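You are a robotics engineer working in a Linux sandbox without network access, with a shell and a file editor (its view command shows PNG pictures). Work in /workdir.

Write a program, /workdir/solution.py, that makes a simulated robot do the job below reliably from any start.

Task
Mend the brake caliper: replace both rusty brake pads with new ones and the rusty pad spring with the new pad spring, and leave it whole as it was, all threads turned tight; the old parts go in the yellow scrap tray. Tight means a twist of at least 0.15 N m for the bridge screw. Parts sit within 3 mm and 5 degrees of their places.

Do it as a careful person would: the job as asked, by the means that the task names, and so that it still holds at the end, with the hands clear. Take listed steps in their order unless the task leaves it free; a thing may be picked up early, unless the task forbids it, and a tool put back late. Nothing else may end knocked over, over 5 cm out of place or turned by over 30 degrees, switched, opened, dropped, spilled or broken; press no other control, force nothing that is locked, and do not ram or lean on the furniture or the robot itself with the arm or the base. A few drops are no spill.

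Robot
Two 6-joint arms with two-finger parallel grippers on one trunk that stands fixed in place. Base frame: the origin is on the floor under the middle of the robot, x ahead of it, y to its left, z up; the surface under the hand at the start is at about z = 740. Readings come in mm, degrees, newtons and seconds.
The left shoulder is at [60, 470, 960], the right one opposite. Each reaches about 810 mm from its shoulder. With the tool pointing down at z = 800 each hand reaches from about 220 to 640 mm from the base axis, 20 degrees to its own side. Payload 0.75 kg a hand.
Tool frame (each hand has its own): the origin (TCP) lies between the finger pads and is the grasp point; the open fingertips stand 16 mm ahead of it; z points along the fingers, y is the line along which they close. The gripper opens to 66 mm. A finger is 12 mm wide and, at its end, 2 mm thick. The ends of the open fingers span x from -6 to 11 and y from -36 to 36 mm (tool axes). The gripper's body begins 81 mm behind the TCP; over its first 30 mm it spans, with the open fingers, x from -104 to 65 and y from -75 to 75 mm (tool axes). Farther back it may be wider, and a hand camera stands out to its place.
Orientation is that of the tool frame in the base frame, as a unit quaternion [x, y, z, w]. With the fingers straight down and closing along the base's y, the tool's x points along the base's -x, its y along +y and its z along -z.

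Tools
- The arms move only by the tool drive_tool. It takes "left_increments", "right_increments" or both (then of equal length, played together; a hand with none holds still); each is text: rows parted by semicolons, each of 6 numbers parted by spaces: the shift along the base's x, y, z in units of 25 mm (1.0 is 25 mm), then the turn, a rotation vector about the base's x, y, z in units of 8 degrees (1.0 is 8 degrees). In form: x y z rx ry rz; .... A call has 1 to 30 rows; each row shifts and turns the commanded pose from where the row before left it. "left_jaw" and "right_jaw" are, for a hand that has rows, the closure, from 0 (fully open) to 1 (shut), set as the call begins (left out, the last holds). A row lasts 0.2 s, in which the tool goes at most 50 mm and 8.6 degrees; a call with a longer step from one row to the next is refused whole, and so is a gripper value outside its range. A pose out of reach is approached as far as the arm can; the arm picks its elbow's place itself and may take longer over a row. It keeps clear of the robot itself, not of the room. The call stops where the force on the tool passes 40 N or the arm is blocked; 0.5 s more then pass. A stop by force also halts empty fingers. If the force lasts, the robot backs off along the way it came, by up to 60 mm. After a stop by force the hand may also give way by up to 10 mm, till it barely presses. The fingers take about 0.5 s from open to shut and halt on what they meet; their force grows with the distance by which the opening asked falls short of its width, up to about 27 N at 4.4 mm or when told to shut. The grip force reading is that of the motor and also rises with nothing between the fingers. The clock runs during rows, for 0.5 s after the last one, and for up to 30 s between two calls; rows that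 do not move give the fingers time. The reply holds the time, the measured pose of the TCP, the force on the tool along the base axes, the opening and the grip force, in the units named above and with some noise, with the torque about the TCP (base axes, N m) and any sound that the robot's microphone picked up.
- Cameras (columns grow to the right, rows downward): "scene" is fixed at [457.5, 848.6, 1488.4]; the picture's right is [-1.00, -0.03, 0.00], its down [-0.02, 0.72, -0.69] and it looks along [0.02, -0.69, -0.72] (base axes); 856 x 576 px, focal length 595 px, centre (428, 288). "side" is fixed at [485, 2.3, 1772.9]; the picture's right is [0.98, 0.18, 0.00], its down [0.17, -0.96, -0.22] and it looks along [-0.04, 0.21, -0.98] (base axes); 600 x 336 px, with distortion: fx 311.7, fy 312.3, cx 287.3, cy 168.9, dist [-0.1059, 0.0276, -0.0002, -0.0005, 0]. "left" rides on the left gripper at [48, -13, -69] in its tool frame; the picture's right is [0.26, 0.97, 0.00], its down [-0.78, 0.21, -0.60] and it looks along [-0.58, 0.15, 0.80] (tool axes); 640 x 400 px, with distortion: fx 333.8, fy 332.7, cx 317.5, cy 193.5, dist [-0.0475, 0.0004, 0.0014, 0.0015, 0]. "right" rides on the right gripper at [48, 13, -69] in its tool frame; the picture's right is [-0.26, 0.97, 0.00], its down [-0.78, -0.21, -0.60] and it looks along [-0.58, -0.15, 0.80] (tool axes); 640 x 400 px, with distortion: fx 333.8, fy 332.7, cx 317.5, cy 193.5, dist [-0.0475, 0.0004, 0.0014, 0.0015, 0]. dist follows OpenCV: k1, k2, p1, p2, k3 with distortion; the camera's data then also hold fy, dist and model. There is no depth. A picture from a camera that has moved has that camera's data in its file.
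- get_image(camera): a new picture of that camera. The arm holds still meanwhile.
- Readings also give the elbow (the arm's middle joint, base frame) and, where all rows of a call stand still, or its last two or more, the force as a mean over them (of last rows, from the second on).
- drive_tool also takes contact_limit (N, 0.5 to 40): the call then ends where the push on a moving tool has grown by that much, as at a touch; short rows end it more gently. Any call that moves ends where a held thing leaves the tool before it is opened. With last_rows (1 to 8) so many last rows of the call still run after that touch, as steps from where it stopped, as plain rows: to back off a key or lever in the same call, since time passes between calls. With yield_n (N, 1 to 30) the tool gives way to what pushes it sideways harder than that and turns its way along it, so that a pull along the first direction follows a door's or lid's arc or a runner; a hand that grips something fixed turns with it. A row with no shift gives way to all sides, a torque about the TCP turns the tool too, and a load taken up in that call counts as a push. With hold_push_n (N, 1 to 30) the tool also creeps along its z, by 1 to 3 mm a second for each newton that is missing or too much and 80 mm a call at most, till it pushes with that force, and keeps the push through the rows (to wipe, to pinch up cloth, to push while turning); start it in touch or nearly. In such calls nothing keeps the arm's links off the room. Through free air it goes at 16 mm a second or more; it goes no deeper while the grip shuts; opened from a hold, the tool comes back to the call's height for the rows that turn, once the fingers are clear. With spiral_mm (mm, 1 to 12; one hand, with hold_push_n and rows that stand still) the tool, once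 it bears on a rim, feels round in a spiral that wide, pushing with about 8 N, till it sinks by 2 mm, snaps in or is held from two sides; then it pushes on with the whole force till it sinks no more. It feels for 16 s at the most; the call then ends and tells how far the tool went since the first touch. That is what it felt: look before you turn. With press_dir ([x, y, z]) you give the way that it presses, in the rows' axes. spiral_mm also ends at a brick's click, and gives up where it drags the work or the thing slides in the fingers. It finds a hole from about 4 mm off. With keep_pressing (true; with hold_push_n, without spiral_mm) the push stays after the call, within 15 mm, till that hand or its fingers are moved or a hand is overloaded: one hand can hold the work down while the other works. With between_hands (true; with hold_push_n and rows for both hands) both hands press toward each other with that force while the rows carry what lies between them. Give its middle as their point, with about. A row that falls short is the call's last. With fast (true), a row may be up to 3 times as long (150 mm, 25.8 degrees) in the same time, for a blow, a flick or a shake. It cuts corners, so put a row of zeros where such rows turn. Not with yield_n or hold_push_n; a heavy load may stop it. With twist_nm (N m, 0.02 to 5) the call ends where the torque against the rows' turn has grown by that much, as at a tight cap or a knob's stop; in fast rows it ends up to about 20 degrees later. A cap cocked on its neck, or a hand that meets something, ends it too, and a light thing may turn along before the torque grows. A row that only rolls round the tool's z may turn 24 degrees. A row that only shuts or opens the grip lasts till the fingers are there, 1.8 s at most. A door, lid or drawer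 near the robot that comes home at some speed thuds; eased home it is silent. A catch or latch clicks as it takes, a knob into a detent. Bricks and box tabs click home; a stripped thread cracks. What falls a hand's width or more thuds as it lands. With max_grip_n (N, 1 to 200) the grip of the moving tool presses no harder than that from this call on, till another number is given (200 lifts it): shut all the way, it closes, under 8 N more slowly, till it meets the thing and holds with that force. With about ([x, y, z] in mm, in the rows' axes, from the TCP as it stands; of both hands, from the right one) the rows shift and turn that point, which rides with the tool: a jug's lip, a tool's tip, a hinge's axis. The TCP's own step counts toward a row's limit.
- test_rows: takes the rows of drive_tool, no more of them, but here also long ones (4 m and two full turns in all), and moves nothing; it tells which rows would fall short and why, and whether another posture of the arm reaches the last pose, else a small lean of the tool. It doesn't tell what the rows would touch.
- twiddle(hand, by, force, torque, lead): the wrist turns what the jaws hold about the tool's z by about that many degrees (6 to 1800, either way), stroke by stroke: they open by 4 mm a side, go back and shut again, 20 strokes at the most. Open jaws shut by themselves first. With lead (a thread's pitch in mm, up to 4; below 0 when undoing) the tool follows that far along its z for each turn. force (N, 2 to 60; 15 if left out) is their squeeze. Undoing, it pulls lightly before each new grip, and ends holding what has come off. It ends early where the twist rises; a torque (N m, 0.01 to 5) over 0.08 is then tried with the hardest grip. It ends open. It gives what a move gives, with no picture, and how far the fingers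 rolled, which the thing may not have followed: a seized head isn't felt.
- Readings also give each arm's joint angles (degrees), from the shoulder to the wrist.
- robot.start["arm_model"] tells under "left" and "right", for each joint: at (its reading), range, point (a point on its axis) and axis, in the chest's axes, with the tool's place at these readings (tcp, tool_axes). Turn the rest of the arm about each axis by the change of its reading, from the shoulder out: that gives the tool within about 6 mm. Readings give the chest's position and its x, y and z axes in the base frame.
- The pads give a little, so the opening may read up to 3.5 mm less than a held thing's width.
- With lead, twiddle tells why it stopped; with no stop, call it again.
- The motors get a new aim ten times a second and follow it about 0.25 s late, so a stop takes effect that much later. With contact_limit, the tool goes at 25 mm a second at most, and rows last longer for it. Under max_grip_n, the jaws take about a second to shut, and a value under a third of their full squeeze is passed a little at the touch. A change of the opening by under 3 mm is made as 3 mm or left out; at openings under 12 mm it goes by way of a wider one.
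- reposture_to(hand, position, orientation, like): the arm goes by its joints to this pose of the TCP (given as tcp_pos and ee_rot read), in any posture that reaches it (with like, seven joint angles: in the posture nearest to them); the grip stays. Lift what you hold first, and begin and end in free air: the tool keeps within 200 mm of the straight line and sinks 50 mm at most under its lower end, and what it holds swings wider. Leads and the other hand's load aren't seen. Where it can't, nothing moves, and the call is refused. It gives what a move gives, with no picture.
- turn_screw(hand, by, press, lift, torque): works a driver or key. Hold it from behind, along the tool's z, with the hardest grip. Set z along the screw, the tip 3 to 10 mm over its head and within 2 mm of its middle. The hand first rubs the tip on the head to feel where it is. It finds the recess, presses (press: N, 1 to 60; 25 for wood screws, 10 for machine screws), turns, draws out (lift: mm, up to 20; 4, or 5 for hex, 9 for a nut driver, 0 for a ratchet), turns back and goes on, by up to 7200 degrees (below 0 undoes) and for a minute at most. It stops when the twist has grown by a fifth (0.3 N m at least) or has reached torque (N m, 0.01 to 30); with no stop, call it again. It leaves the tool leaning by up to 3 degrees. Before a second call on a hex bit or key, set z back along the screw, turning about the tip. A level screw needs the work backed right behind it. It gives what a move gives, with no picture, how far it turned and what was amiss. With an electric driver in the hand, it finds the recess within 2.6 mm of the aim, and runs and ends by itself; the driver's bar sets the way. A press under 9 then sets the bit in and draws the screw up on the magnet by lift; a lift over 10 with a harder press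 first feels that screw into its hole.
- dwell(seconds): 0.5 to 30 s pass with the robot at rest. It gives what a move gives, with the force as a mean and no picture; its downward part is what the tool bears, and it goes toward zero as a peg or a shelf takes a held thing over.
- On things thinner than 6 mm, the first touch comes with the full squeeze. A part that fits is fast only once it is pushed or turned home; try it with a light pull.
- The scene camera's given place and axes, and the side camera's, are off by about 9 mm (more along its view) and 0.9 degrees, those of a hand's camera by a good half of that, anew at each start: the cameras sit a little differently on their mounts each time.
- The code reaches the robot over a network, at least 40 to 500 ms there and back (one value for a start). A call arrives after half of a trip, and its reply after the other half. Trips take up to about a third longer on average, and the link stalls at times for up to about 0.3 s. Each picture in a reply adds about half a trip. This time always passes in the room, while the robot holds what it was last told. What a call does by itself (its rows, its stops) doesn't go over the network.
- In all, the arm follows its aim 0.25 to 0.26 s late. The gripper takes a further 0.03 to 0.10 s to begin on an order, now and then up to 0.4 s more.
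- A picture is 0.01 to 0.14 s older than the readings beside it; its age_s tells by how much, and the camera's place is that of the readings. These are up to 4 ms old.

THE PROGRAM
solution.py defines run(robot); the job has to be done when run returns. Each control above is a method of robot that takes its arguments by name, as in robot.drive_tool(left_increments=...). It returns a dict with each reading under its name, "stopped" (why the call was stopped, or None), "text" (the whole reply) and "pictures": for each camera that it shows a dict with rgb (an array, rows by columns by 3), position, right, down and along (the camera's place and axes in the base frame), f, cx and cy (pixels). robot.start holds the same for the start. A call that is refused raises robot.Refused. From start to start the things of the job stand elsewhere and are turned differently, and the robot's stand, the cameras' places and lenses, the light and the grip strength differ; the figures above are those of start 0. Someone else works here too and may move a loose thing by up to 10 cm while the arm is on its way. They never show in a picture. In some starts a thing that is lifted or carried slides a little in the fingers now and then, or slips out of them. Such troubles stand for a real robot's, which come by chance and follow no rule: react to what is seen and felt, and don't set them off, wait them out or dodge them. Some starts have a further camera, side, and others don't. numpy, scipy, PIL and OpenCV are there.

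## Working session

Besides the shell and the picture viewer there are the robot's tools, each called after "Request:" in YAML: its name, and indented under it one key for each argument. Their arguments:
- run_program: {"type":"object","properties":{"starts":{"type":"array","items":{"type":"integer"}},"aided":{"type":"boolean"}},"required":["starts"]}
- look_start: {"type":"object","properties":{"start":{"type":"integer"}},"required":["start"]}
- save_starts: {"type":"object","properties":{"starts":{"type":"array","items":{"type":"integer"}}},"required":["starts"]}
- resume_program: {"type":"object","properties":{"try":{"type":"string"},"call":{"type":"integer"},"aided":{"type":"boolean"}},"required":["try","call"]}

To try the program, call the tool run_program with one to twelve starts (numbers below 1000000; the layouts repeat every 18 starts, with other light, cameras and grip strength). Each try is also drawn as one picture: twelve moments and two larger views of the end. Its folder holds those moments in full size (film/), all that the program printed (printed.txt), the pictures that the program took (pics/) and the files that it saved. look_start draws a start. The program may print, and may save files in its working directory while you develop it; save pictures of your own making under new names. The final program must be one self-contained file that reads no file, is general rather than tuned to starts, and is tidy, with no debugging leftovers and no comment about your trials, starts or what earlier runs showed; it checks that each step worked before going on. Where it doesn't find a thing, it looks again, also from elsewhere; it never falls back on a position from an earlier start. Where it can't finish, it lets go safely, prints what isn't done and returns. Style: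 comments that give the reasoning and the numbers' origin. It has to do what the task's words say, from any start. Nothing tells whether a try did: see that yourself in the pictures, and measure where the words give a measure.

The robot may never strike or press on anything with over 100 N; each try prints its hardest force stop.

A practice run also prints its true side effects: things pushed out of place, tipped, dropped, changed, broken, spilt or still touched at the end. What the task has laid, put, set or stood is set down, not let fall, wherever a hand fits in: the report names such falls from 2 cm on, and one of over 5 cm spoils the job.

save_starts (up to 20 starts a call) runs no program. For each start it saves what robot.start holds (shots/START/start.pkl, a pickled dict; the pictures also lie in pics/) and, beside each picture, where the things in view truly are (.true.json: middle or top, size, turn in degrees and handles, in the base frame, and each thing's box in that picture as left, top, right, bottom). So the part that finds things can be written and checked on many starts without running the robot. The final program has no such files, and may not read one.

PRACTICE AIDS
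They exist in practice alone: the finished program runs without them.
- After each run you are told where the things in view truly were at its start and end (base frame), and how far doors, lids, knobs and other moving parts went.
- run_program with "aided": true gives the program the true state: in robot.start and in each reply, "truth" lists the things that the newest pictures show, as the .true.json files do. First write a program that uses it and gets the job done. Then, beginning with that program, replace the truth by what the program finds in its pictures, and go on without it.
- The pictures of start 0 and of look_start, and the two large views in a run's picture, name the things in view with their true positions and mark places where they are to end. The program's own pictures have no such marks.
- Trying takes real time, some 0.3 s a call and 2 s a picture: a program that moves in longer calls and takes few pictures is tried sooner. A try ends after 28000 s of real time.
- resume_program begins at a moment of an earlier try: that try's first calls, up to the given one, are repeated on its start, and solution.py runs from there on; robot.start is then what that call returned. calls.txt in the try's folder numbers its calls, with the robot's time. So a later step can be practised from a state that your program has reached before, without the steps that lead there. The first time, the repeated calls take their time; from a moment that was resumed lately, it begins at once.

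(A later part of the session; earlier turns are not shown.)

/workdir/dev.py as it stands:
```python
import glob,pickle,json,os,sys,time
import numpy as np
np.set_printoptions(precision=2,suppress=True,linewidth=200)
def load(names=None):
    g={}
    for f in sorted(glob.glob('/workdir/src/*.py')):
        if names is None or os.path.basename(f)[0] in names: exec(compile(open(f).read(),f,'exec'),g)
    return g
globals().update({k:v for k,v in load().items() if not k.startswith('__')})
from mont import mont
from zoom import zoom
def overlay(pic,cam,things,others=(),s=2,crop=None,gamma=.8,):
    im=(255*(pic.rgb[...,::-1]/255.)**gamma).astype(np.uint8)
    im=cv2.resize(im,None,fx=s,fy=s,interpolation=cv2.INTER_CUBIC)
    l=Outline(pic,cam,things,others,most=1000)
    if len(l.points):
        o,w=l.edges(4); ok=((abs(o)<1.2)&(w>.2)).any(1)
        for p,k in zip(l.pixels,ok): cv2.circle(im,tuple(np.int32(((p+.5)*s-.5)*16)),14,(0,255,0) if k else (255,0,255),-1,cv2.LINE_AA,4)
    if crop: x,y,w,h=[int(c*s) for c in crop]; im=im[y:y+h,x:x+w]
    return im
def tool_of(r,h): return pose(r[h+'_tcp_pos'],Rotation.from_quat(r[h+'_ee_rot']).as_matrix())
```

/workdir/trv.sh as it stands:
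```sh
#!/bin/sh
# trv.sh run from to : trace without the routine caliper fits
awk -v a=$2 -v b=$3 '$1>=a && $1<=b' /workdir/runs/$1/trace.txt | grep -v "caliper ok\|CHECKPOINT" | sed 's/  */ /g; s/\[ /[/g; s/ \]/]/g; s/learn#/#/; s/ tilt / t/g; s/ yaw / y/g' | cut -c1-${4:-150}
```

```bash
cd /workdir && ls runs/045_start38; cat runs/045_start38/printed.txt | head -80; grep -n "INJECT\|stop" runs/045_start38/trace.txt | head -40
```

```text
calls.txt
ck00.pkl
ck01.pkl
ck02.pkl
ck03.pkl
ck04.pkl
ck05.pkl
ck06.pkl
ck07.pkl
film
film.png
fits.pkl
pics
printed.txt
solution.py
start.pkl
trace.txt
438 1037s   the rusty spring let go; trying again
477 1126s   the rusty spring let go; trying again
648 1494s   the new pad let go; trying again
820 1979s   the new pad is nowhere to be seen; trying again
860 2080s   the left arm was stopped on its way: stopped in row 29 (left hand): the force on the tool passed its limit at 48 N (the readings are from after the stop); the commanded pose is now the measured one; trying again
863 2087s   the left arm was stopped on its way: stopped in row 8 (left hand): the force on the tool passed its limit at 48 N (the readings are from after the stop); the commanded pose is now the measured one; trying again
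866 2093s   the left arm was stopped on its way: stopped in row 8 (left hand): the force on the tool passed its limit at 48 N (the readings are from after the stop); the commanded pose is now the measured one; trying again
869 2099s   the left arm was stopped on its way: stopped in row 9 (left hand): the force on the tool passed its limit at 54 N (the readings are from after the stop); the commanded pose is now the measured one; trying again
872 2106s   the left arm was stopped on its way: stopped in row 8 (left hand): the force on the tool passed its limit at 48 N (the readings are from after the stop); the commanded pose is now the measured one; trying again
875 2112s   the left arm was stopped on its way: stopped in row 8 (left hand): the force on the tool passed its limit at 50 N (the readings are from after the stop); the commanded pose is now the measured one; trying again
878 2118s   the left arm was stopped on its way: stopped in row 8 (left hand): the force on the tool passed its limit at 52 N (the readings are from after the stop); the commanded pose is now the measured one; trying again
881 2125s   the left arm was stopped on its way: stopped in row 9 (left hand): the force on the tool passed its limit at 58 N (the readings are from after the stop); the commanded pose is now the measured one; trying again
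884 2132s   the left arm was stopped on its way: stopped in row 9 (left hand): the force on the tool passed its limit at 52 N (the readings are from after the stop); the commanded pose is now the measured one; trying again
887 2138s   the left arm was stopped on its way: stopped in row 8 (left hand): the force on the tool passed its limit at 52 N (the readings are from after the stop); the commanded pose is now the measured one; trying again
890 2144s   the left arm was stopped on its way: stopped in row 8 (left hand): the force on the tool passed its limit at 54 N (the readings are from after the stop); the commanded pose is now the measured one; trying again
893 2151s   the left arm was stopped on its way: stopped in row 8 (left hand): the force on the tool passed its limit at 48 N (the readings are from after the stop); the commanded pose is now the measured one; trying again
896 2157s   the left arm was stopped on its way: stopped in row 8 (left hand): the force on the tool passed its limit at 53 N (the readings are from after the stop); the commanded pose is now the measured one; trying again
899 2163s Stopped, since the left arm was stopped on its way: stopped in row 8 (left hand): the force on the tool passed its limit at 52 N (the readings are from after the stop); the commanded pose is now the measured one. Not done: fit the first new pad; fit the second new pad; fit the new spring; put the bridge back.
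902 2169s   the left arm was stopped on its way: stopped in row 8 (left hand): the force on the tool passed its limit at 62 N (the readings are from after the stop); the commanded pose is now the measured one
calls 913 pics 160 sim 2193s real 793s cpu 86s
80: 171   477 REPLY drive_tool stopped in row 5 (left hand): the held thing left the tool; the commanded pose is now the measured one | stopped in row 5 (left hand): the held thing left the tool; the commanded pose is now the measured one
225: 437  1035 INJECT at [ -1.1   1.2 107.8] yaw 0 tilt 1 ERR [-1.1  1.2 11.8] yaw 0 tilt 0
245: 475  1123 INJECT at [ 41.1 103.9 140.7] yaw 172 tilt 2 ERR [ 38.1 105.9   8.7] yaw -8 tilt 0
344: 646  1490 INJECT at [-18.8   9.9 193.6] yaw -0 tilt 0 ERR [ 84.2  85.9 128.6] yaw -0 tilt 0
384: 858  2077 REPLY drive_tool stopped in row 29 (left hand): the force on the tool passed its limit at 48 N (the readings are from after the stop); the commanded pose is now the measured one | stops so far: 1, the hardest at 48 N stopped in row 29 (left hand): the force on the tool passed its limit at 48 N (the readings are from after the stop); the commanded pose is now the measured one
385: 860  2080 ##   the left arm was stopped on its way: stopped in row 29 (left hand): the force on the tool passed its limit at 48 N (the readings are from after the stop); the commanded pose is now the measured one; trying again
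388: 861  2084 REPLY drive_tool stopped in row 8 (left hand): the force on the tool passed its limit at 48 N (the readings are from after the stop); the commanded pose is now the measured one | stops so far: 2, the hardest at 48 N stopped in row 8 (left hand): the force on the tool passed its limit at 48 N (the readings are from after the stop); the commanded pose is now the measured one
389: 863  2087 ##   the left arm was stopped on its way: stopped in row 8 (left hand): the force on the tool passed its limit at 48 N (the readings are from after the stop); the commanded pose is now the measured one; trying again
392: 864  2090 REPLY drive_tool stopped in row 8 (left hand): the force on the tool passed its limit at 48 N (the readings are from after the stop); the commanded pose is now the measured one | stops so far: 3, the hardest at 48 N stopped in row 8 (left hand): the force on the tool passed its limit at 48 N (the readings are from after the stop); the commanded pose is now the measured one
393: 866  2093 ##   the left arm was stopped on its way: stopped in row 8 (left hand): the force on the tool passed its limit at 48 N (the readings are from after the stop); the commanded pose is now the measured one; trying again
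396: 867  2096 REPLY drive_tool stopped in row 9 (left hand): the force on the tool passed its limit at 54 N (the readings are from after the stop); the commanded pose is now the measured one | stops so far: 4, the hardest at 54 N stopped in row 9 (left hand): the force on the tool passed its limit at 54 N (the readings are from after the stop); the commanded pose is now the measured one
397: 869  2099 ##   the left arm was stopped on its way: stopped in row 9 (left hand): the force on the tool passed its limit at 54 N (the readings are from after the stop); the commanded pose is now the measured one; trying again
400: 870  2103 REPLY drive_tool stopped in row 8 (left hand): the force on the tool passed its limit at 48 N (the readings are from after the stop); the commanded pose is now the measured one | stops so far: 5, the hardest at 54 N stopped in row 8 (left hand): the force on the tool passed its limit at 48 N (the readings are from after the stop); the commanded pose is now the measured one
401: 872  2106 ##   the left arm was stopped on its way: stopped in row 8 (left hand): the force on the tool passed its limit at 48 N (the readings are from after the stop); the commanded pose is now the measured one; trying again
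404: 873  2109 REPLY drive_tool stopped in row 8 (left hand): the force on the tool passed its limit at 50 N (the readings are from after the stop); the commanded pose is now the measured one | stops so far: 6, the hardest at 54 N stopped in row 8 (left hand): the force on the tool passed its limit at 50 N (the readings are from after the stop); the commanded pose is now the measured one
405: 875  2112 ##   the left arm was stopped on its way: stopped in row 8 (left hand): the force on the tool passed its limit at 50 N (the readings are from after the stop); the commanded pose is now the measured one; trying again
408: 876  2115 REPLY drive_tool stopped in row 8 (left hand): the force on the tool passed its limit at 52 N (the readings are from after the stop); the commanded pose is now the measured one | stops so far: 7, the hardest at 54 N stopped in row 8 (left hand): the force on the tool passed its limit at 52 N (the readings are from after the stop); the commanded pose is now the measured one
409: 878  2118 ##   the left arm was stopped on its way: stopped in row 8 (left hand): the force on the tool passed its limit at 52 N (the readings are from after the stop); the commanded pose is now the measured one; trying again
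412: 879  2122 REPLY drive_tool stopped in row 9 (left hand): the force on the tool passed its limit at 58 N (the readings are from after the stop); the commanded pose is now the measured one | stops so far: 8, the hardest at 58 N stopped in row 9 (left hand): the force on the tool passed its limit at 58 N (the readings are from after the stop); the commanded pose is now the measured one
413: 881  2125 ##   the left arm was stopped on its way: stopped in row 9 (left hand): the force on the tool passed its limit at 58 N (the readings are from after the stop); the commanded pose is now the measured one; trying again
416: 882  2128 REPLY drive_tool stopped in row 9 (left hand): the force on the tool passed its limit at 52 N (the readings are from after the stop); the commanded pose is now the measured one | stops so far: 9, the hardest at 58 N stopped in row 9 (left hand): the force on the tool passed its limit at 52 N (the readings are from after the stop); the commanded pose is now the measured one
417: 884  2132 ##   the left arm was stopped on its way: stopped in row 9 (left hand): the force on the tool passed its limit at 52 N (the readings are from after the stop); the commanded pose is now the measured one; trying again
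420: 885  2135 REPLY drive_tool stopped in row 8 (left hand): the force on the tool passed its limit at 52 N (the readings are from after the stop); the commanded pose is now the measured one | stops so far: 10, the hardest at 58 N stopped in row 8 (left hand): the force on the tool passed its limit at 52 N (the readings are from after the stop); the commanded pose is now the measured one
421: 887  2138 ##   the left arm was stopped on its way: stopped in row 8 (left hand): the force on the tool passed its limit at 52 N (the readings are from after the stop); the commanded pose is now the measured one; trying again
424: 888  2141 REPLY drive_tool stopped in row 8 (left hand): the force on the tool passed its limit at 54 N (the readings are from after the stop); the commanded pose is now the measured one | stops so far: 11, the hardest at 58 N stopped in row 8 (left hand): the force on the tool passed its limit at 54 N (the readings are from after the stop); the commanded pose is now the measured one
425: 890  2144 ##   the left arm was stopped on its way: stopped in row 8 (left hand): the force on the tool passed its limit at 54 N (the readings are from after the stop); the commanded pose is now the measured one; trying again
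428: 891  2148 REPLY drive_tool stopped in row 8 (left hand): the force on the tool passed its limit at 48 N (the readings are from after the stop); the commanded pose is now the measured one | stops so far: 12, the hardest at 58 N stopped in row 8 (left hand): the force on the tool passed its limit at 48 N (the readings are from after the stop); the commanded pose is now the measured one
429: 893  2151 ##   the left arm was stopped on its way: stopped in row 8 (left hand): the force on the tool passed its limit at 48 N (the readings are from after the stop); the commanded pose is now the measured one; trying again
432: 894  2154 REPLY drive_tool stopped in row 8 (left hand): the force on the tool passed its limit at 53 N (the readings are from after the stop); the commanded pose is now the measured one | stops so far: 13, the hardest at 58 N stopped in row 8 (left hand): the force on the tool passed its limit at 53 N (the readings are from after the stop); the commanded pose is now the measured one
433: 896  2157 ##   the left arm was stopped on its way: stopped in row 8 (left hand): the force on the tool passed its limit at 53 N (the readings are from after the stop); the commanded pose is now the measured one; trying again
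436: 897  2160 REPLY drive_tool stopped in row 8 (left hand): the force on the tool passed its limit at 52 N (the readings are from after the stop); the commanded pose is now the measured one | stops so far: 14, the hardest at 58 N stopped in row 8 (left hand): the force on the tool passed its limit at 52 N (the readings are from after the stop); the commanded pose is now the measured one
437: 899  2163 ## Stopped, since the left arm was stopped on its way: stopped in row 8 (left hand): the force on the tool passed its limit at 52 N (the readings are from after the stop); the commanded pose is now the measured one. Not done: fit the first new pad; fit the second new pad; fit the new spring; put the bridge back.
440: 900  2166 REPLY drive_tool stopped in row 8 (left hand): the force on the tool passed its limit at 62 N (the readings are from after the stop); the commanded pose is now the measured one | stops so far: 15, the hardest at 62 N stopped in row 8 (left hand): the force on the tool passed its limit at 62 N (the readings are from after the stop); the commanded pose is now the measured one
441: 902  2169 ##   the left arm was stopped on its way: stopped in row 8 (left hand): the force on the tool passed its limit at 62 N (the readings are from after the stop); the commanded pose is now the measured one
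446: 907  2179 REPLY drive_tool stopped in row 5 (left hand): the force on the tool passed its limit at 40 N (the readings are from after the stop); the commanded pose is now the measured one | stops so far: 16, the hardest at 62 N stopped in row 5 (left hand): the force on the tool passed its limit at 40 N (the readings are from after the stop); the commanded pose is now the measured one
```

```bash
cd /workdir && cat x_dev.py
```

```text
# ---- development harness ----
import pickle as _pk, time as _tm, traceback as _tb, builtins as _bi
np.set_printoptions(precision=1, suppress=True, linewidth=250)
RESUME = None
STOP_AFTER = None
LIMIT = 4500
_T = open('trace.txt', 'w', buffering=1)
_S = dict(calls=0, time=0., truth=None, pics=0, job=None, origin=None, depth=0)
def tr(*a): _bi.print('%4d %5.0f' % (_S['calls'], _S['time']), *a, file=_T)
def print(*a): tr('##', *a); (a and str(a[0]).startswith(('  ', 'Stopped', 'The ', 'Not'))) and _bi.print('%d %.0fs' % (_S['calls'], _S['time']), *a)
class _Spy:
    def __init__(s, robot): s._r, s.start, s.Refused = robot, robot.start, robot.Refused
    def __getattr__(s, name):
        f = getattr(s._r, name)
        def g(**k):
            _S['calls'] += 1
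            if _S['time'] > LIMIT: raise RuntimeError('harness time limit')
            try: r = f(**k)
            except s.Refused as e: tr('REFUSED', name, e); raise
            _S['time'] = r.get('time', _S['time'])
            if name == 'get_image':
                _S['pics'] += 1; t = r.get('truth'); _S['truth'] = t['things'] if isinstance(t, dict) else t; _S['data'] = r['pictures'][k['camera']]
            else:
                extra = [l for l in r['text'].split('\n') if not l.startswith(('chest', 'left_', 'right_', 'time', 'left ', 'right '))]
                if r.get('stopped') or 'out of reach' in r['text'] or 'sound' in r['text'] or 'hear' in r['text']: tr('REPLY', name, r.get('stopped'), '|', ' '.join(extra)[:200])
            return r
        return g
_NAMES = {'new pad': ('new brake pad', 0), 'rusty pad': ('rusty brake pad', 0), 'new spring': ('new pad spring', 6.3), 'rusty spring': ('rusty pad spring', 6.3),
          'bridge': ('pad bridge', 8), 'first screw': ('bridge screw', -8.5), 'second screw': ('bridge screw', -8.5), 'scrap tray': ('yellow scrap tray', 20)}
def _rel(thing):
    job = _S['job']; P = thing.place()
    if job.caliper.known():
        C = job.caliper.place(); C = C @ pose(rotation=rot_z(180 * (C[0, 0] < 0))); P = inv(C) @ P
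    return P
def _vs(thing):
    if thing.name not in _NAMES or not thing.known(): return ''
    n, dz = _NAMES[thing.name]; P = _rel(thing); c = carry(P, (0, 0, dz)); s = 'at %s yaw %.0f tilt %.0f' % (c, yaw_of(P), angle_between(P[:3, 2], EZ))
    ts = [t for t in _S['truth'] or [] if t['name'] == n]
    if ts and _S['origin'] is not None:
        t = min(ts, key=lambda t: norm(t['centre'] - _S['origin'] - c))
        s += ' ERR %s yaw %.0f tilt %s' % (c - (t['centre'] - _S['origin']), wrapped(yaw_of(P) - t['yaw'] - 90, 180), t.get('tilt'))
    return s
_fits = []
_fit = fit
def fit(*a, **k): r = _fit(*a, **k); _S['fit'] = r; return r
def _wrap(cls, name, before=None, after=None):
    f = getattr(cls, name)
    def g(self, *a, **k):
        if before: before(self, *a, **k)
        r = f(self, *a, **k)
        if after: after(r, self, *a, **k)
        return r
    setattr(cls, name, g)
def _state(job):
    ref = lambda b: None if b is None else ('arm', job.arms.index(b)) if b in job.arms else ('thing', job.things.index(b))
    plain = lambda o, skip: {k: v for k, v in vars(o).items() if k not in skip and isinstance(v, (int, float, str, bool, np.ndarray, np.generic, type(None)))}
    return dict(state=job.state.copy(), doubt=job.doubt.copy(), things=[(ref(t.base), plain(t, ('errors', 'base', 'span', 'paint'))) for t in job.things],
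                arms=[(ref(a.held), plain(a, ('errors', 'held', 'span'))) for a in job.arms], busy=ref(job.busy), job=plain(job, ('state', 'doubt', 'busy')), casts=job.casts)
def _restore(job, st):
    de = lambda r: None if r is None else (job.arms if r[0] == 'arm' else job.things)[r[1]]
    job.state[:] = st['state']; job.doubt[:] = st['doubt']; job.busy = de(st['busy']); vars(job).update(st['job']); job.casts = st['casts']
    for t, (b, v) in zip(job.things, st['things']): vars(t).update(v); t.base = de(b)
    for a, (h, v) in zip(job.arms, st['arms']): vars(a).update(v); a.held = de(h)
def _b_learn(self, picture, arm, thing, along=(), **k): _S['pre'] = _state(self); _S['was'] = inv(arm.camera()) @ thing.place()
def _a_learn(ok, self, picture, arm, thing, along=(), **k):
    f = _S['fit']; now = inv(arm.camera()) @ thing.place(); d = change_between(np.eye(4), inv(_S['was']) @ now, thing.shape.middle)
    tr('  learn#%d p%d' % (len(_fits), _S['pics']), arm.side[0], thing.name, 'ok' if ok else 'NO', '%d/%.2f' % (f.count, f.share), 'd %.1f/%.1f' % (norm(d[:3]), norm(d[3:])), _vs(thing))
    st = _S['pre']; st['doubt'] = st['doubt'].astype(np.float32)
    _fits.append(dict(pic=_S['pics'], call=_S['calls'], side=arm.side, thing=self.things.index(thing) if thing in self.things else None, along=[self.things.index(x) for x in along], k=k, st=st, ok=ok, truth=_S['truth']))
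_wrap(Cell, 'learn', _b_learn, _a_learn)
_pics = {}
def _a_pic(p, self, camera): _pics[_S['pics']] = dict(_S['data'], rgb=cv2.imencode('.jpg', np.asarray(_S['data']['rgb'], np.uint8), [1, 97, cv2.IMWRITE_JPEG_SAMPLING_FACTOR, cv2.IMWRITE_JPEG_SAMPLING_FACTOR_444])[1], camera=camera)
_wrap(Cell, 'picture', None, _a_pic)
_drv = []
_wrap(Arm, 'drive', lambda self, aims, *a, **k: _S.update(d0=(self.joints.copy(), self.aim.copy())), lambda r, self, aims, *a, **k: _drv.append(dict(
    side=self.side, call=_S['calls'], t=_S['time'], q0=_S['d0'][0], aim0=_S['d0'][1], aims=np.array(aims), q=self.joints.copy(), aim=self.aim.copy(), sag=self.sag.copy(), touching=self.touching,
    held=bool(self.held), stop=r, k=k, M=self.reply[self.side + '_moment'], F=self.reply[self.side + '_wrist_force'], gap=self.gap)))
_wrap(Arm, 'settle', lambda self, *a, **k: _S.update(c0=_S['calls']), lambda r, self, target, s=0, u=0, point=TIP, **k: tr('  settle', r, _S['calls'] - _S['c0'], self.miss(target, point)))
_wrap(Arm, 'lower', None, lambda r, self, target, e=0, point=TIP, *a, **k: tr('  lower %.1f' % r, self.miss(target, point)))
_wrap(Arm, 'shut', None, lambda r, self: tr('  shut %.1f force %.0f' % (self.gap, self.reply[self.side + '_gripper_force'])))
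_wrap(Handler, 'pick', lambda self, arm, part, g: tr('pick', part.name, arm.side, 'w', g.width, 'x%.1f' % g.extra, 'lean %.0f' % angle_between((part.place() @ g.pose)[:3, 2], -EZ), arm.rough_joints(part.place() @ g.pose).round(), _vs(part)))
_wrap(Handler, 'set_down', lambda self, arm, base, local: tr('set_down', base and base.name, local[:3, 3], '%.0f' % yaw_of(local)))
_wrap(Handler, 'release', lambda self, arm, base, local, d: tr('release', _vs(arm.held), 'lead', (arm.aim - arm.joints - arm.sag)))
_wrap(Mover, 'find', lambda self, thing, *a, **k: tr('find', thing.name), lambda r, self, thing, *a, **k: tr('found', r, r and thing.place()[:3, 3], r and round(yaw_of(thing.place()))))
_wit = []
_wrap(Mover, 'witnesses', None, lambda r, self, point: _wit.append(dict(pics=list(range(_S['pics'] - len(r) + 1, _S['pics'] + 1)), cams=[w.camera for w in r], st=_state(self), truth=_S['truth'], point=point)))
_wrap(Mover, 'whereabouts', lambda self, part, near: tr('whereabouts', part.name, near), lambda r, self, part, near: (_wit[-1].update(thing=self.things.index(part), found=r), tr(' wit#%d' % (len(_wit) - 1), *['%s up %s' % (p[:3, 3], p[2, :3]) for p in r])))
_wrap(Job, 'locate', None, lambda r, self, part: tr('located', r, part.base and part.base.name, r and part.place()[2, :3], _vs(part)))
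_wrap(Handler, 'plan_aside', None, lambda r, self, part, *a: tr('aside', r[0].side, 'rel', r[1].pose[:3, 2], 'tip', carry(r[1].pose, TIP), 'w', r[1].width, 'to', r[2][:3, 3], 'up', r[2][2, :3], 'lean %.0f' % angle_between((r[2] @ r[1].pose)[:3, 2], -EZ)))
_wrap(Handler, 'refit', lambda self, p, arm: _S.update(was0=arm.held.on(arm)), lambda r, self, p, arm: tr('  refit', change_between(_S['was0'], arm.held.on(arm), TIP), 'gap %.1f' % arm.gap))
_wrap(Spinner, '__init__', None, lambda r, self, *a: tr('spinner', self.arm.side, self.lean, self.low, self.high))
_wrap(Spinner, 'let_go', lambda self, held: tr(' stroke', 'ok' if held else 'MISS', 'gap %.1f' % self.arm.gap, 'flats', self.flats, 'rise %.1f' % self.rise()))
_wrap(Spinner, 'lifts_out', None, lambda r, self: tr(' lifts', r))
_wrap(Spinner, 'force_on', None, lambda r, self, a: tr(' twist %.2f' % r))
_job_init, _steps, _attempt, _run = Job.__init__, Job.steps, Job.attempt, run
def _init(self, robot):
    _job_init(self, robot); _S['job'] = self
    if RESUME:
        ck = _pk.load(open(RESUME, 'rb')); _restore(self, ck['st']); _S.update(calls=ck['calls'], origin=ck['origin'], first=ck['step'], album=ck['album'])
        self.album = [(np.unpackbits(g).reshape(400, 640) > 0, Lens(dict(l, rgb=np.zeros((400, 640)))), c) for g, l, c in ck['album']]
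        r = robot.dwell(seconds=.5)
        for a in self.arms: a.note(r)
Job.__init__ = _init
def _my_steps(self):
    st = _steps(self); _S['names'] = [n for n, _ in st]; _S['k'] = _S.get('first', 0)
    return st[_S['k']:STOP_AFTER]
Job.steps = _my_steps
def _my_attempt(self, step):
    alb = [(np.packbits(g), dict(f=l.focal[0], fy=l.focal[1], cx=l.centre[0], cy=l.centre[1], dist=l.dist), c) for g, l, c in self.album]
    _pk.dump(dict(st=_state(self), calls=_S['calls'], origin=_S['origin'], step=_S['k'], album=alb), open('ck%02d.pkl' % _S['k'], 'wb'))
    tr('CHECKPOINT', _S['k']); _S['k'] += 1
    return _attempt(self, step)
Job.attempt = _my_attempt
def run(robot):
    spy = _Spy(robot); t0 = _tm.time()
    global RESUME
    if isinstance(RESUME, list):
        r = robot.dwell(seconds=.5); here = np.r_[r['left_tcp_pos'], r['right_tcp_pos']]
        def off(p):
            st = _pk.load(open(p, 'rb'))['st']; s0 = _pk.load(open(p.rsplit('/', 1)[0] + '/start.pkl', 'rb'))
            class R: start = s0
            return norm(here - np.concatenate([Arm(R, side).forward(v['joints'])[:3, 3] for side, (_, v) in zip(('left', 'right'), st['arms'])]))
        RESUME = min(RESUME, key=off); _bi.print('resume', RESUME[14:], '%.1f' % off(RESUME))
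    if RESUME: spy.start = _pk.load(open(RESUME.rsplit('/', 1)[0] + '/start.pkl', 'rb'))
    else:
        t = robot.start.get('truth'); t = t['things'] if isinstance(t, dict) else t
        b = [x for x in t or [] if x['name'] == 'pad bridge']
        if b: _S['origin'] = np.array([*b[0]['centre'][:2], 740.])
    _pk.dump(dict(spy.start), open('start.pkl', 'wb'))
    try: _run(spy)
    except Exception: e = _tb.format_exc(); tr(e); _bi.print(e[-700:])
    finally:
        _pk.dump(dict(fits=_fits, pics=_pics, drv=_drv, wit=_wit), open('fits.pkl', 'wb'))
        _bi.print('calls %d pics %d sim %.0fs real %.0fs cpu %.0fs' % (_S['calls'], _S['pics'], _S['time'], _tm.time() - t0, _tm.process_time()))
_wrap(Job, 'sort_out', None, lambda r, self, f, things, *a: tr('sorted', *['%s %.0f' % (t.name, yaw_of(t.place())) for t in things]))
```

```bash
cd /workdir && ./trv.sh 045_start38 630 862 170; cat wv.py; cat t_drv.py
```

```text
 630 1464 #132 p102 l new pad ok 99/1.00 d 0.2/0.1 at [-104.5 -76.8 32.6] y0 t0 ERR [0.5 0.2 0.6] y0 t0
 637 1474 settle False 6 [-0.4 0.5 -0.3 -0.4 -0.2 0.]
 638 1474 #133 p103 l new pad ok 114/1.00 d 0.2/0.1 at [-104.4 -76.9 32.6] y0 t0 ERR [0.6 0.1 0.6] y0 t0
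 641 1479 settle False 2 [0.7 1.5 -0.5 -0.2 -0.1 0.3]
 642 1481 shut 4.6 force 24
 644 1484 settle True 1 [-2.5 -0.6 -2.5 -0.5 0.1 0.]
 645 1484 #134 p104 l new pad ok 100/0.90 d 0.9/0.6 at [-101.9 -76.6 64.3] y0 t0 ERR [1.1 -0.6 -0.7] y0 t0
 646 1490 INJECT at [-18.8 9.9 193.6] y-0 t0 ERR [84.2 85.9 128.6] y-0 t0
 648 1494 ## the new pad let go; trying again
 648 1494 whereabouts new pad [459.6 61.4 934.3]
 659 1521 wit#2 [531.8 259.4 787.7] up [0.8 0.2 0.6]
 663 1533 #135 p108 l new pad NO 36/0.24 d 0.0/0.0 at [54.1 207.1 48.2] y70 t55 ERR [-5.9 -7.9 12.2] y-19 t58
 665 1537 #136 p109 l new pad ok 110/0.72 d 6.5/3.7 at [58. 211.8 47.1] y74 t54 ERR [-2. -3.2 11.1] y-15 t58
 674 1564 whereabouts new pad [458. -188. 750.]
 688 1599 wit#3
 710 1663 whereabouts new pad [826. -112. 750.]
 714 1672 wit#4 [739.3 -142.5 757.1] up [0.9 0.2 -0.3]
 716 1677 #137 p124 r new pad NO 68/0.58 d 0.0/0.0 at [263.3 -193.8 16.] y119 t109 ERR [240.3 66.2 -20.] y-61 t0
 718 1681 #138 p125 r new pad NO 23/0.19 d 0.0/0.0 at [263.3 -193.8 16.] y119 t109 ERR [240.3 66.2 -20.] y-61 t0
 734 1733 whereabouts new pad [518. -128. 750.]
 748 1767 wit#5
 789 1896 whereabouts new pad [706. -4. 750.]
 802 1930 wit#6
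 802 1930 located False None False 
 802 1930 find new pad
 820 1979 found False False False
 820 1979 ## the new pad is nowhere to be seen; trying again
 820 1979 whereabouts new pad [459.6 61.4 934.3]
 832 2005 wit#7 [536. 265.1 778.9] up [0.8 0.2 0.5]
 835 2016 #139 p155 l new pad ok 110/0.93 d 3.9/1.8 at [60.2 214.7 36.8] y66 t59 ERR [0.2 -0.3 0.8] y-23 t58
 837 2020 #140 p156 l new pad ok 112/0.98 d 0.5/0.9 at [59.9 214.9 36.6] y66 t58 ERR [-0.1 -0.1 0.6] y-23 t58
 837 2020 located True scrap tray [0.8 0.3 0.5] at [59.9 214.9 36.6] y66 t58 ERR [-0.1 -0.1 0.6] y-23 t58
 837 2020 aside left rel [-1. 0. -0.] tip [-3.7 0. 24.] w 27.5 to [320. -25. 747.] up [1. 0. 0.] lean 0
 837 2020 pick new pad left w 27.5 x3.0 lean 36 [-11. 64. 52. -39. 77. 90.] at [59.9 214.9 36.6] y66 t58 ERR [-0.1 -0.1 0.6] y-23 t58
 842 2036 #141 p157 l scrap tray NO 23/0.17 d 0.0/0.0 at [9.2 282.8 21.7] y2 t0 ERR [-2.8 -7.2 1.7] y-3 t0
 842 2036 #142 p157 l new pad ok 55/0.92 d 1.2/0.3 at [60.2 215. 35.9] y66 t58 ERR [0.2 0. -0.1] y-23 t58
 844 2038 #143 p158 l scrap tray NO 27/0.16 d 0.0/0.0 at [9.2 282.8 21.7] y2 t0 ERR [-2.8 -7.2 1.7] y-3 t0
 844 2038 #144 p158 l new pad ok 48/0.87 d 0.1/0.2 at [60.2 215. 35.9] y66 t58 ERR [0.2 -0. -0.1] y-23 t58
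 848 2044 settle True 2 [-0.4 0.3 0.1 -0.2 -0.7 0.1]
 849 2044 #145 p159 l scrap tray NO 26/0.17 d 0.0/0.0 at [9.2 282.8 21.7] y2 t0 ERR [-2.8 -7.2 1.7] y-3 t0
 849 2044 #146 p159 l new pad ok 69/0.93 d 0.2/0.2 at [60.2 215. 36.] y66 t58 ERR [0.2 -0. -0.] y-23 t58
 851 2048 settle True 1 [-0.9 0.2 -0.6 -0.1 0.6 0.2]
 852 2050 shut 27.7 force 23
 854 2054 settle True 0 [0.1 0.8 -1.8 -0. -0.1 -0.1]
 855 2054 #147 p160 l new pad ok 102/0.89 d 2.0/2.0 at [60.6 212.7 83.1] y69 t57 ERR [0.6 -0.3 0.1] y-20 t55
 855 2054 aside left rel [-1. 0. -0.] tip [-3.2 -0.4 24.1] w 27.5 to [320. 450. 747.] up [1. 0. 0.] lean 2
 855 2054 set_down None [320. 450. 747.] -120
 858 2077 REPLY drive_tool stopped in row 29 (left hand): the force on the tool passed its limit at 48 N (the readings are from after the stop); the commanded pose is now
 860 2080 ## the left arm was stopped on its way: stopped in row 29 (left hand): the force on the tool passed its limit at 48 N (the readings are from after the stop); th
 860 2080 aside left rel [-1. 0. -0.] tip [-3.2 -0.4 24.1] w 27.5 to [320. 450. 747.] up [1. 0. 0.] lean 2
 860 2080 set_down None [320. 450. 747.] -120
 861 2084 REPLY drive_tool stopped in row 8 (left hand): the force on the tool passed its limit at 48 N (the readings are from after the stop); the commanded pose is now 
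# wv.py run:wit ... : replays a search for a fallen part -> v/wv.png
from fv import *
def witnesses(run,k):
    d,job=logs(run);w=d['wit'][k];restore(job,w['st']);part=job.things[w.get('thing',0)];part.last=w['point'];job.floor=BENCH
    ws=[]
    for n,cam in zip(w['pics'],w['cams']):
        arm=job.arms[d['pics'][n]['camera']=='right'];arm.fingers.shape=finger_shape(round(arm.gap,1));tool=cam@inv(arm.camera(np.eye(4)))
        ws.append(Witness(pic(run,n),cam,[STAND,*job.scenery(),(arm.fingers.shape,tool)]))
    return job,part,ws,w
def crop(w,c,size=260,half=75):
    px=w.picture.pixels(carry(inv(w.camera),c));x,y=np.int32(np.clip(px,half,w.picture.size-half))-half;return (x,y,2*half,2*half)
if __name__=='__main__':
    rows=[]
    for a in sys.argv[1:]:
        run,k=a.split(':');job,part,ws,w=witnesses(run,int(k));job.witnesses=lambda p:ws;t0=time.time()
        found=job.whereabouts(part,part.last);name={'new pad':'new brake pad','new spring':'new pad spring','rusty pad':'rusty brake pad','rusty spring':'rusty pad spring','bridge':'pad bridge'}[part.name]
        ts=[t for t in w['truth'] or [] if t['name']==name];t=min(ts,key=lambda t:norm(np.array(t['centre'][:2])-w['point'][:2])) if ts else None
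        print(a,'%.0fs'%(time.time()-t0),'true',t and (t['centre'],t.get('tilt')),'clusters',clusters(ws,part.paint,part.last,lambda p:job.gaps(p,job.scenery()))[:3].round().tolist(),'found',[(carry(p,part.shape.middle).round().tolist(),p[2,:3].round(2).tolist()) for p in found])
        c=carry(found[0],part.shape.middle) if found else [*clusters(ws,part.paint,part.last,lambda p:job.gaps(p,job.scenery())),w['point']][0];row=[]
        for x in ws:
            cr=crop(x,c);s=220/150
            row.append(cv2.resize(overlay(x.picture,x.camera,[(part.shape,found[0] if found else pose((0,0,0)))],x.others,s,cr),(220,220)))
        if '-g' in os.environ.get('O',''):
          for x in ws:
            a,b,c_,d=crop(x,c);g=x.gain[:,b:b+d,a:a+c_];row.append(cv2.resize(np.uint8(np.dstack([g[part.paint],g[DIM],g[part.paint]*0]).clip(0,1)*255),(220,220)))
        rows.append(np.hstack(row))
    W=max(r.shape[1] for r in rows);rows=[np.pad(r,((0,0),(0,W-r.shape[1]),(0,0))) for r in rows]
    if W<700 and len(rows)>1: rows+=[rows[0]*0]*(len(rows)%2);rows=[np.hstack(rows[i:i+2]) for i in range(0,len(rows),2)]
    cv2.imwrite('v/wv.png',np.vstack(rows))
from fv import *
np.set_printoptions(precision=1,suppress=True,linewidth=200)
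run=sys.argv[1];a,b=map(int,sys.argv[2:4]);d,job=logs(run)
for v in d['drv']:
    if a<=v['call']<=b:
        f=[f for f in d['fits'] if f['call']<=v['call']][-1];restore(job,f['st']);arm=job.arms[v['side']=='right']
        C=job.caliper.place();P=arm.place(v['q']);P0=arm.place(v['q0'])
        print(v['call'],len(v['aims']),'tip',carry(P,TIP)-C[:3,3],'turn',change_between(P0,P)[3:],'F',np.array(v['F']),'M',np.round(v['M'],2),'gap %.1f'%v['gap'],v['stop'] and v['stop'][:20])
```

View /workdir/runs/045_start38/film.png

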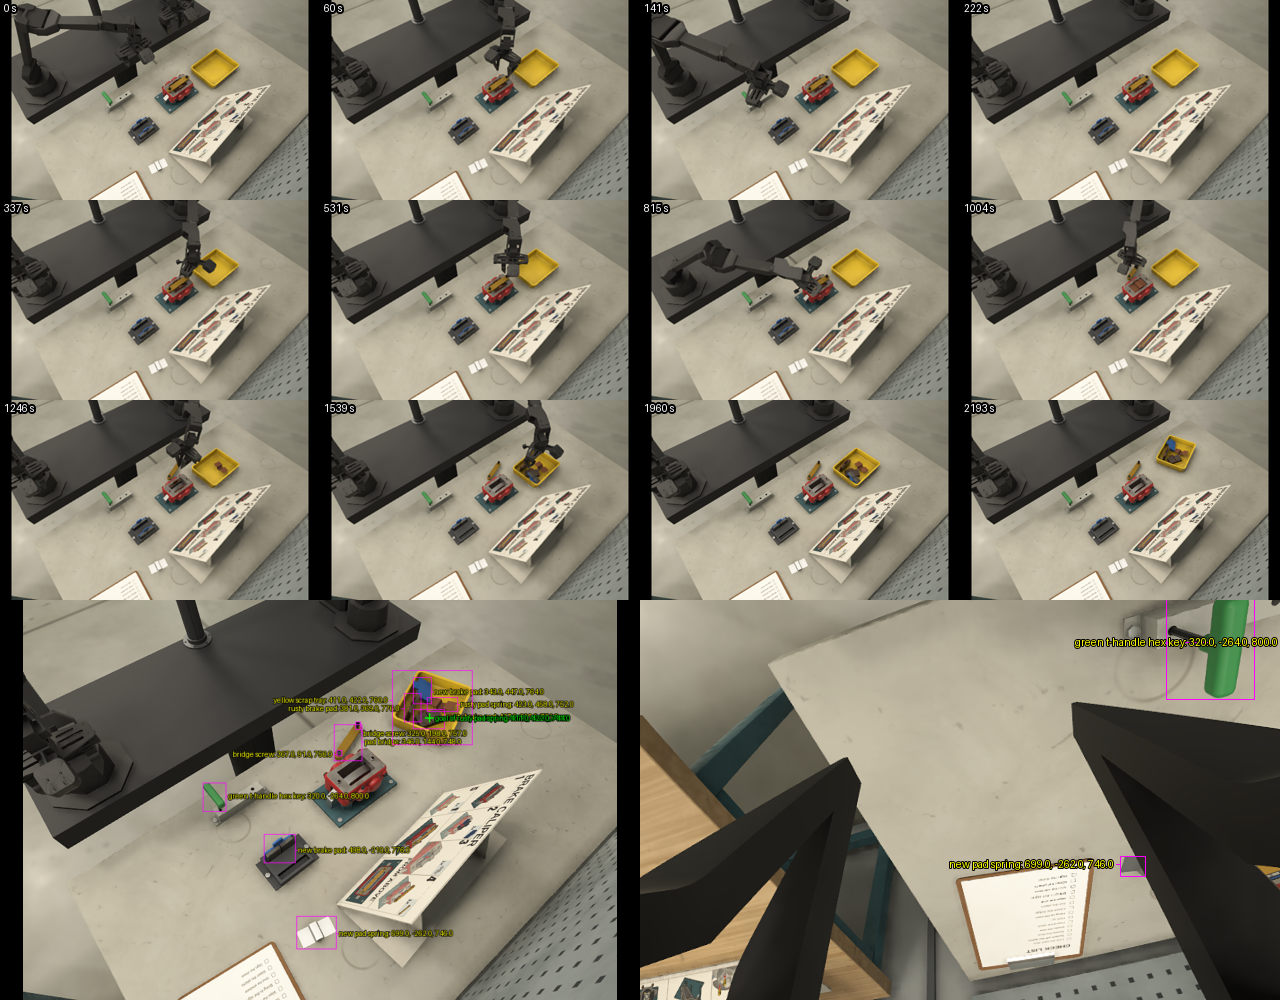

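```bash
cd /workdir && python3 t_drv.py 045_start38 850 864; sed -n '852,862p' runs/045_start38/calls.txt | cut -c1-400; cat fv.py; ls runs/045_start38/film runs/045_start38/pics | head -30
```

```text
850 6 tip [ 65.2 192.2  49.5] turn [ 0.1 -0.9 -0. ] F [ 8.7 -1.3  1.6] M [ 0.1  0.2 -0.2] gap 38.9 None
851 1 tip [ 64.  192.4  46.1] turn [-0.  -0.2 -0.1] F [12.8 -3.3 -1.6] M [ 0.1  0.2 -0.2] gap 38.9 None
852 0 tip [ 62.9 192.1  45.2] turn [-0.  -0.  -0.2] F [14.7 -2.1  0. ] M [ 0.1  0.2 -0.2] gap 27.7 None
853 6 tip [ 60.4 192.6  58.7] turn [ 0.4  1.  -0.4] F [  1.3  -0.8 -10.7] M [-0.1 -0.2  0.2] gap 27.7 None
854 9 tip [ 62.9 191.3  93.6] turn [-0.4 -0.9  0.5] F [  1.3  -1.  -10.4] M [-0.1 -0.2  0.2] gap 27.7 None
859 89 tip [-134.4  414.1   49.8] turn [ 27.3  38.  139.5] F [ -0.6  -0.4 -11.1] M [ 0.1 -0.3 -0. ] gap 27.7 stopped in row 29 (l
860 6 tip [-132.7  413.5   96. ] turn [-0.1 -1.   0.1] F [  0.7  -0.4 -10.2] M [ 0.  -0.2  0.1] gap 27.7 None
862 8 tip [-134.   415.6   51. ] turn [0.2 0.8 0.2] F [ 4.1  1.1 -9.5] M [-0.  -0.1  0.1] gap 27.7 stopped in row 8 (le
863 6 tip [-131.2  415.5   96.6] turn [ 0.2 -1.  -0. ] F [  0.2  -0.1 -10.8] M [-0.1 -0.3  0.1] gap 27.7 None
852 2049.7 s drive_tool
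853 2051.7 s drive_tool
854 2054.4 s drive_tool
855 2054.8 s get_image
856 2063.3 s drive_tool
857 2070.2 s drive_tool
858 2077.1 s drive_tool
859 2078.2 s reposture_to
860 2080.3 s drive_tool
861 2083.6 s drive_tool
862 2084.7 s reposture_to
# offline replay of logged fits:  fv.py run:fit run:fit ...  -> v/fv.png
from dev import *
import cv2
G=Job.__init__.__globals__
_runs={}
def logs(run):
    if run not in _runs:
        _runs.clear()
        d=pickle.load(open('runs/%s/fits.pkl'%run,'rb'));st=pickle.load(open('runs/%s/start.pkl'%run,'rb'))
        class R: start=st
        _runs[run]=d,Job(R)
    return _runs[run]
def restore(job,st):
    de=lambda r:None if r is None else (job.arms if r[0]=='arm' else job.things)[r[1]]
    job.state[:]=st['state'];job.doubt[:]=st['doubt'];job.busy=de(st['busy']);vars(job).update(st['job'])
    for t,(b,v) in zip(job.things,st['things']): vars(t).update({k:x for k,x in v.items() if k!='paint'});t.base=de(b)
    for a,(h,v) in zip(job.arms,st['arms']): vars(a).update(v);a.held=de(h)
def pic(run,n):
    d,job=logs(run);p=d['pics'][n];return Picture(dict(p,rgb=cv2.imdecode(p['rgb'],1)),job.casts[p['camera']])
def state(run,k):
    d,job=logs(run);f=d['fits'][k];restore(job,f['st']);arm=job.arms[f['side']=='right']
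    return job,pic(run,f['pic']),arm,job.things[f['thing']] if f['thing'] is not None else arm.fingers,f
def tile(job,p,arm,thing,size=330,paint=None):
    px=p.pixels(carry(inv(arm.camera())@thing.place(),thing.shape.corners));lo,hi=px.min(0),px.max(0);w=min(400,max(hi-lo)+40);c=np.clip((lo+hi)/2,w/2,p.size-w/2)
    s=size/w;crop=(*(c-w/2),w,w);im=overlay(p,arm.camera(),[(thing.shape,thing.place())],job.scenery(arm,[thing]),s,crop);out=[cv2.resize(im,(size,size))]
    if paint is not None:
        x,y,w,_=map(int,crop);out.append(cv2.resize(cv2.cvtColor(np.uint8(255*p.paint[paint][y:y+w,x:x+w]),cv2.COLOR_GRAY2BGR),(size,size)))
    return np.vstack(out)
if __name__=='__main__':
    ims=[]
    for a in sys.argv[1:]:
        run,k=a.split(':');job,p,arm,thing,f=state(run,int(k));ims.append(tile(job,p,arm,thing,paint=thing.paint))
    cv2.imwrite('v/fv.png',np.hstack(ims))
runs/045_start38/film:
00_0s.png
01_60s.png
02_141s.png
03_222s.png
04_337s.png
05_531s.png
06_815s.png
07_1004s.png
08_1246s.png
09_1539s.png
10_1960s.png
11_2193s.png

runs/045_start38/pics:
000_left.json
000_left.png
000_right.json
000_right.png
000_scene.json
000_scene.png
000_side.json
000_side.png
009_scene.json
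009_scene.png
012_left.json
012_left.png
015_left.json
015_left.png
018_left.json
```

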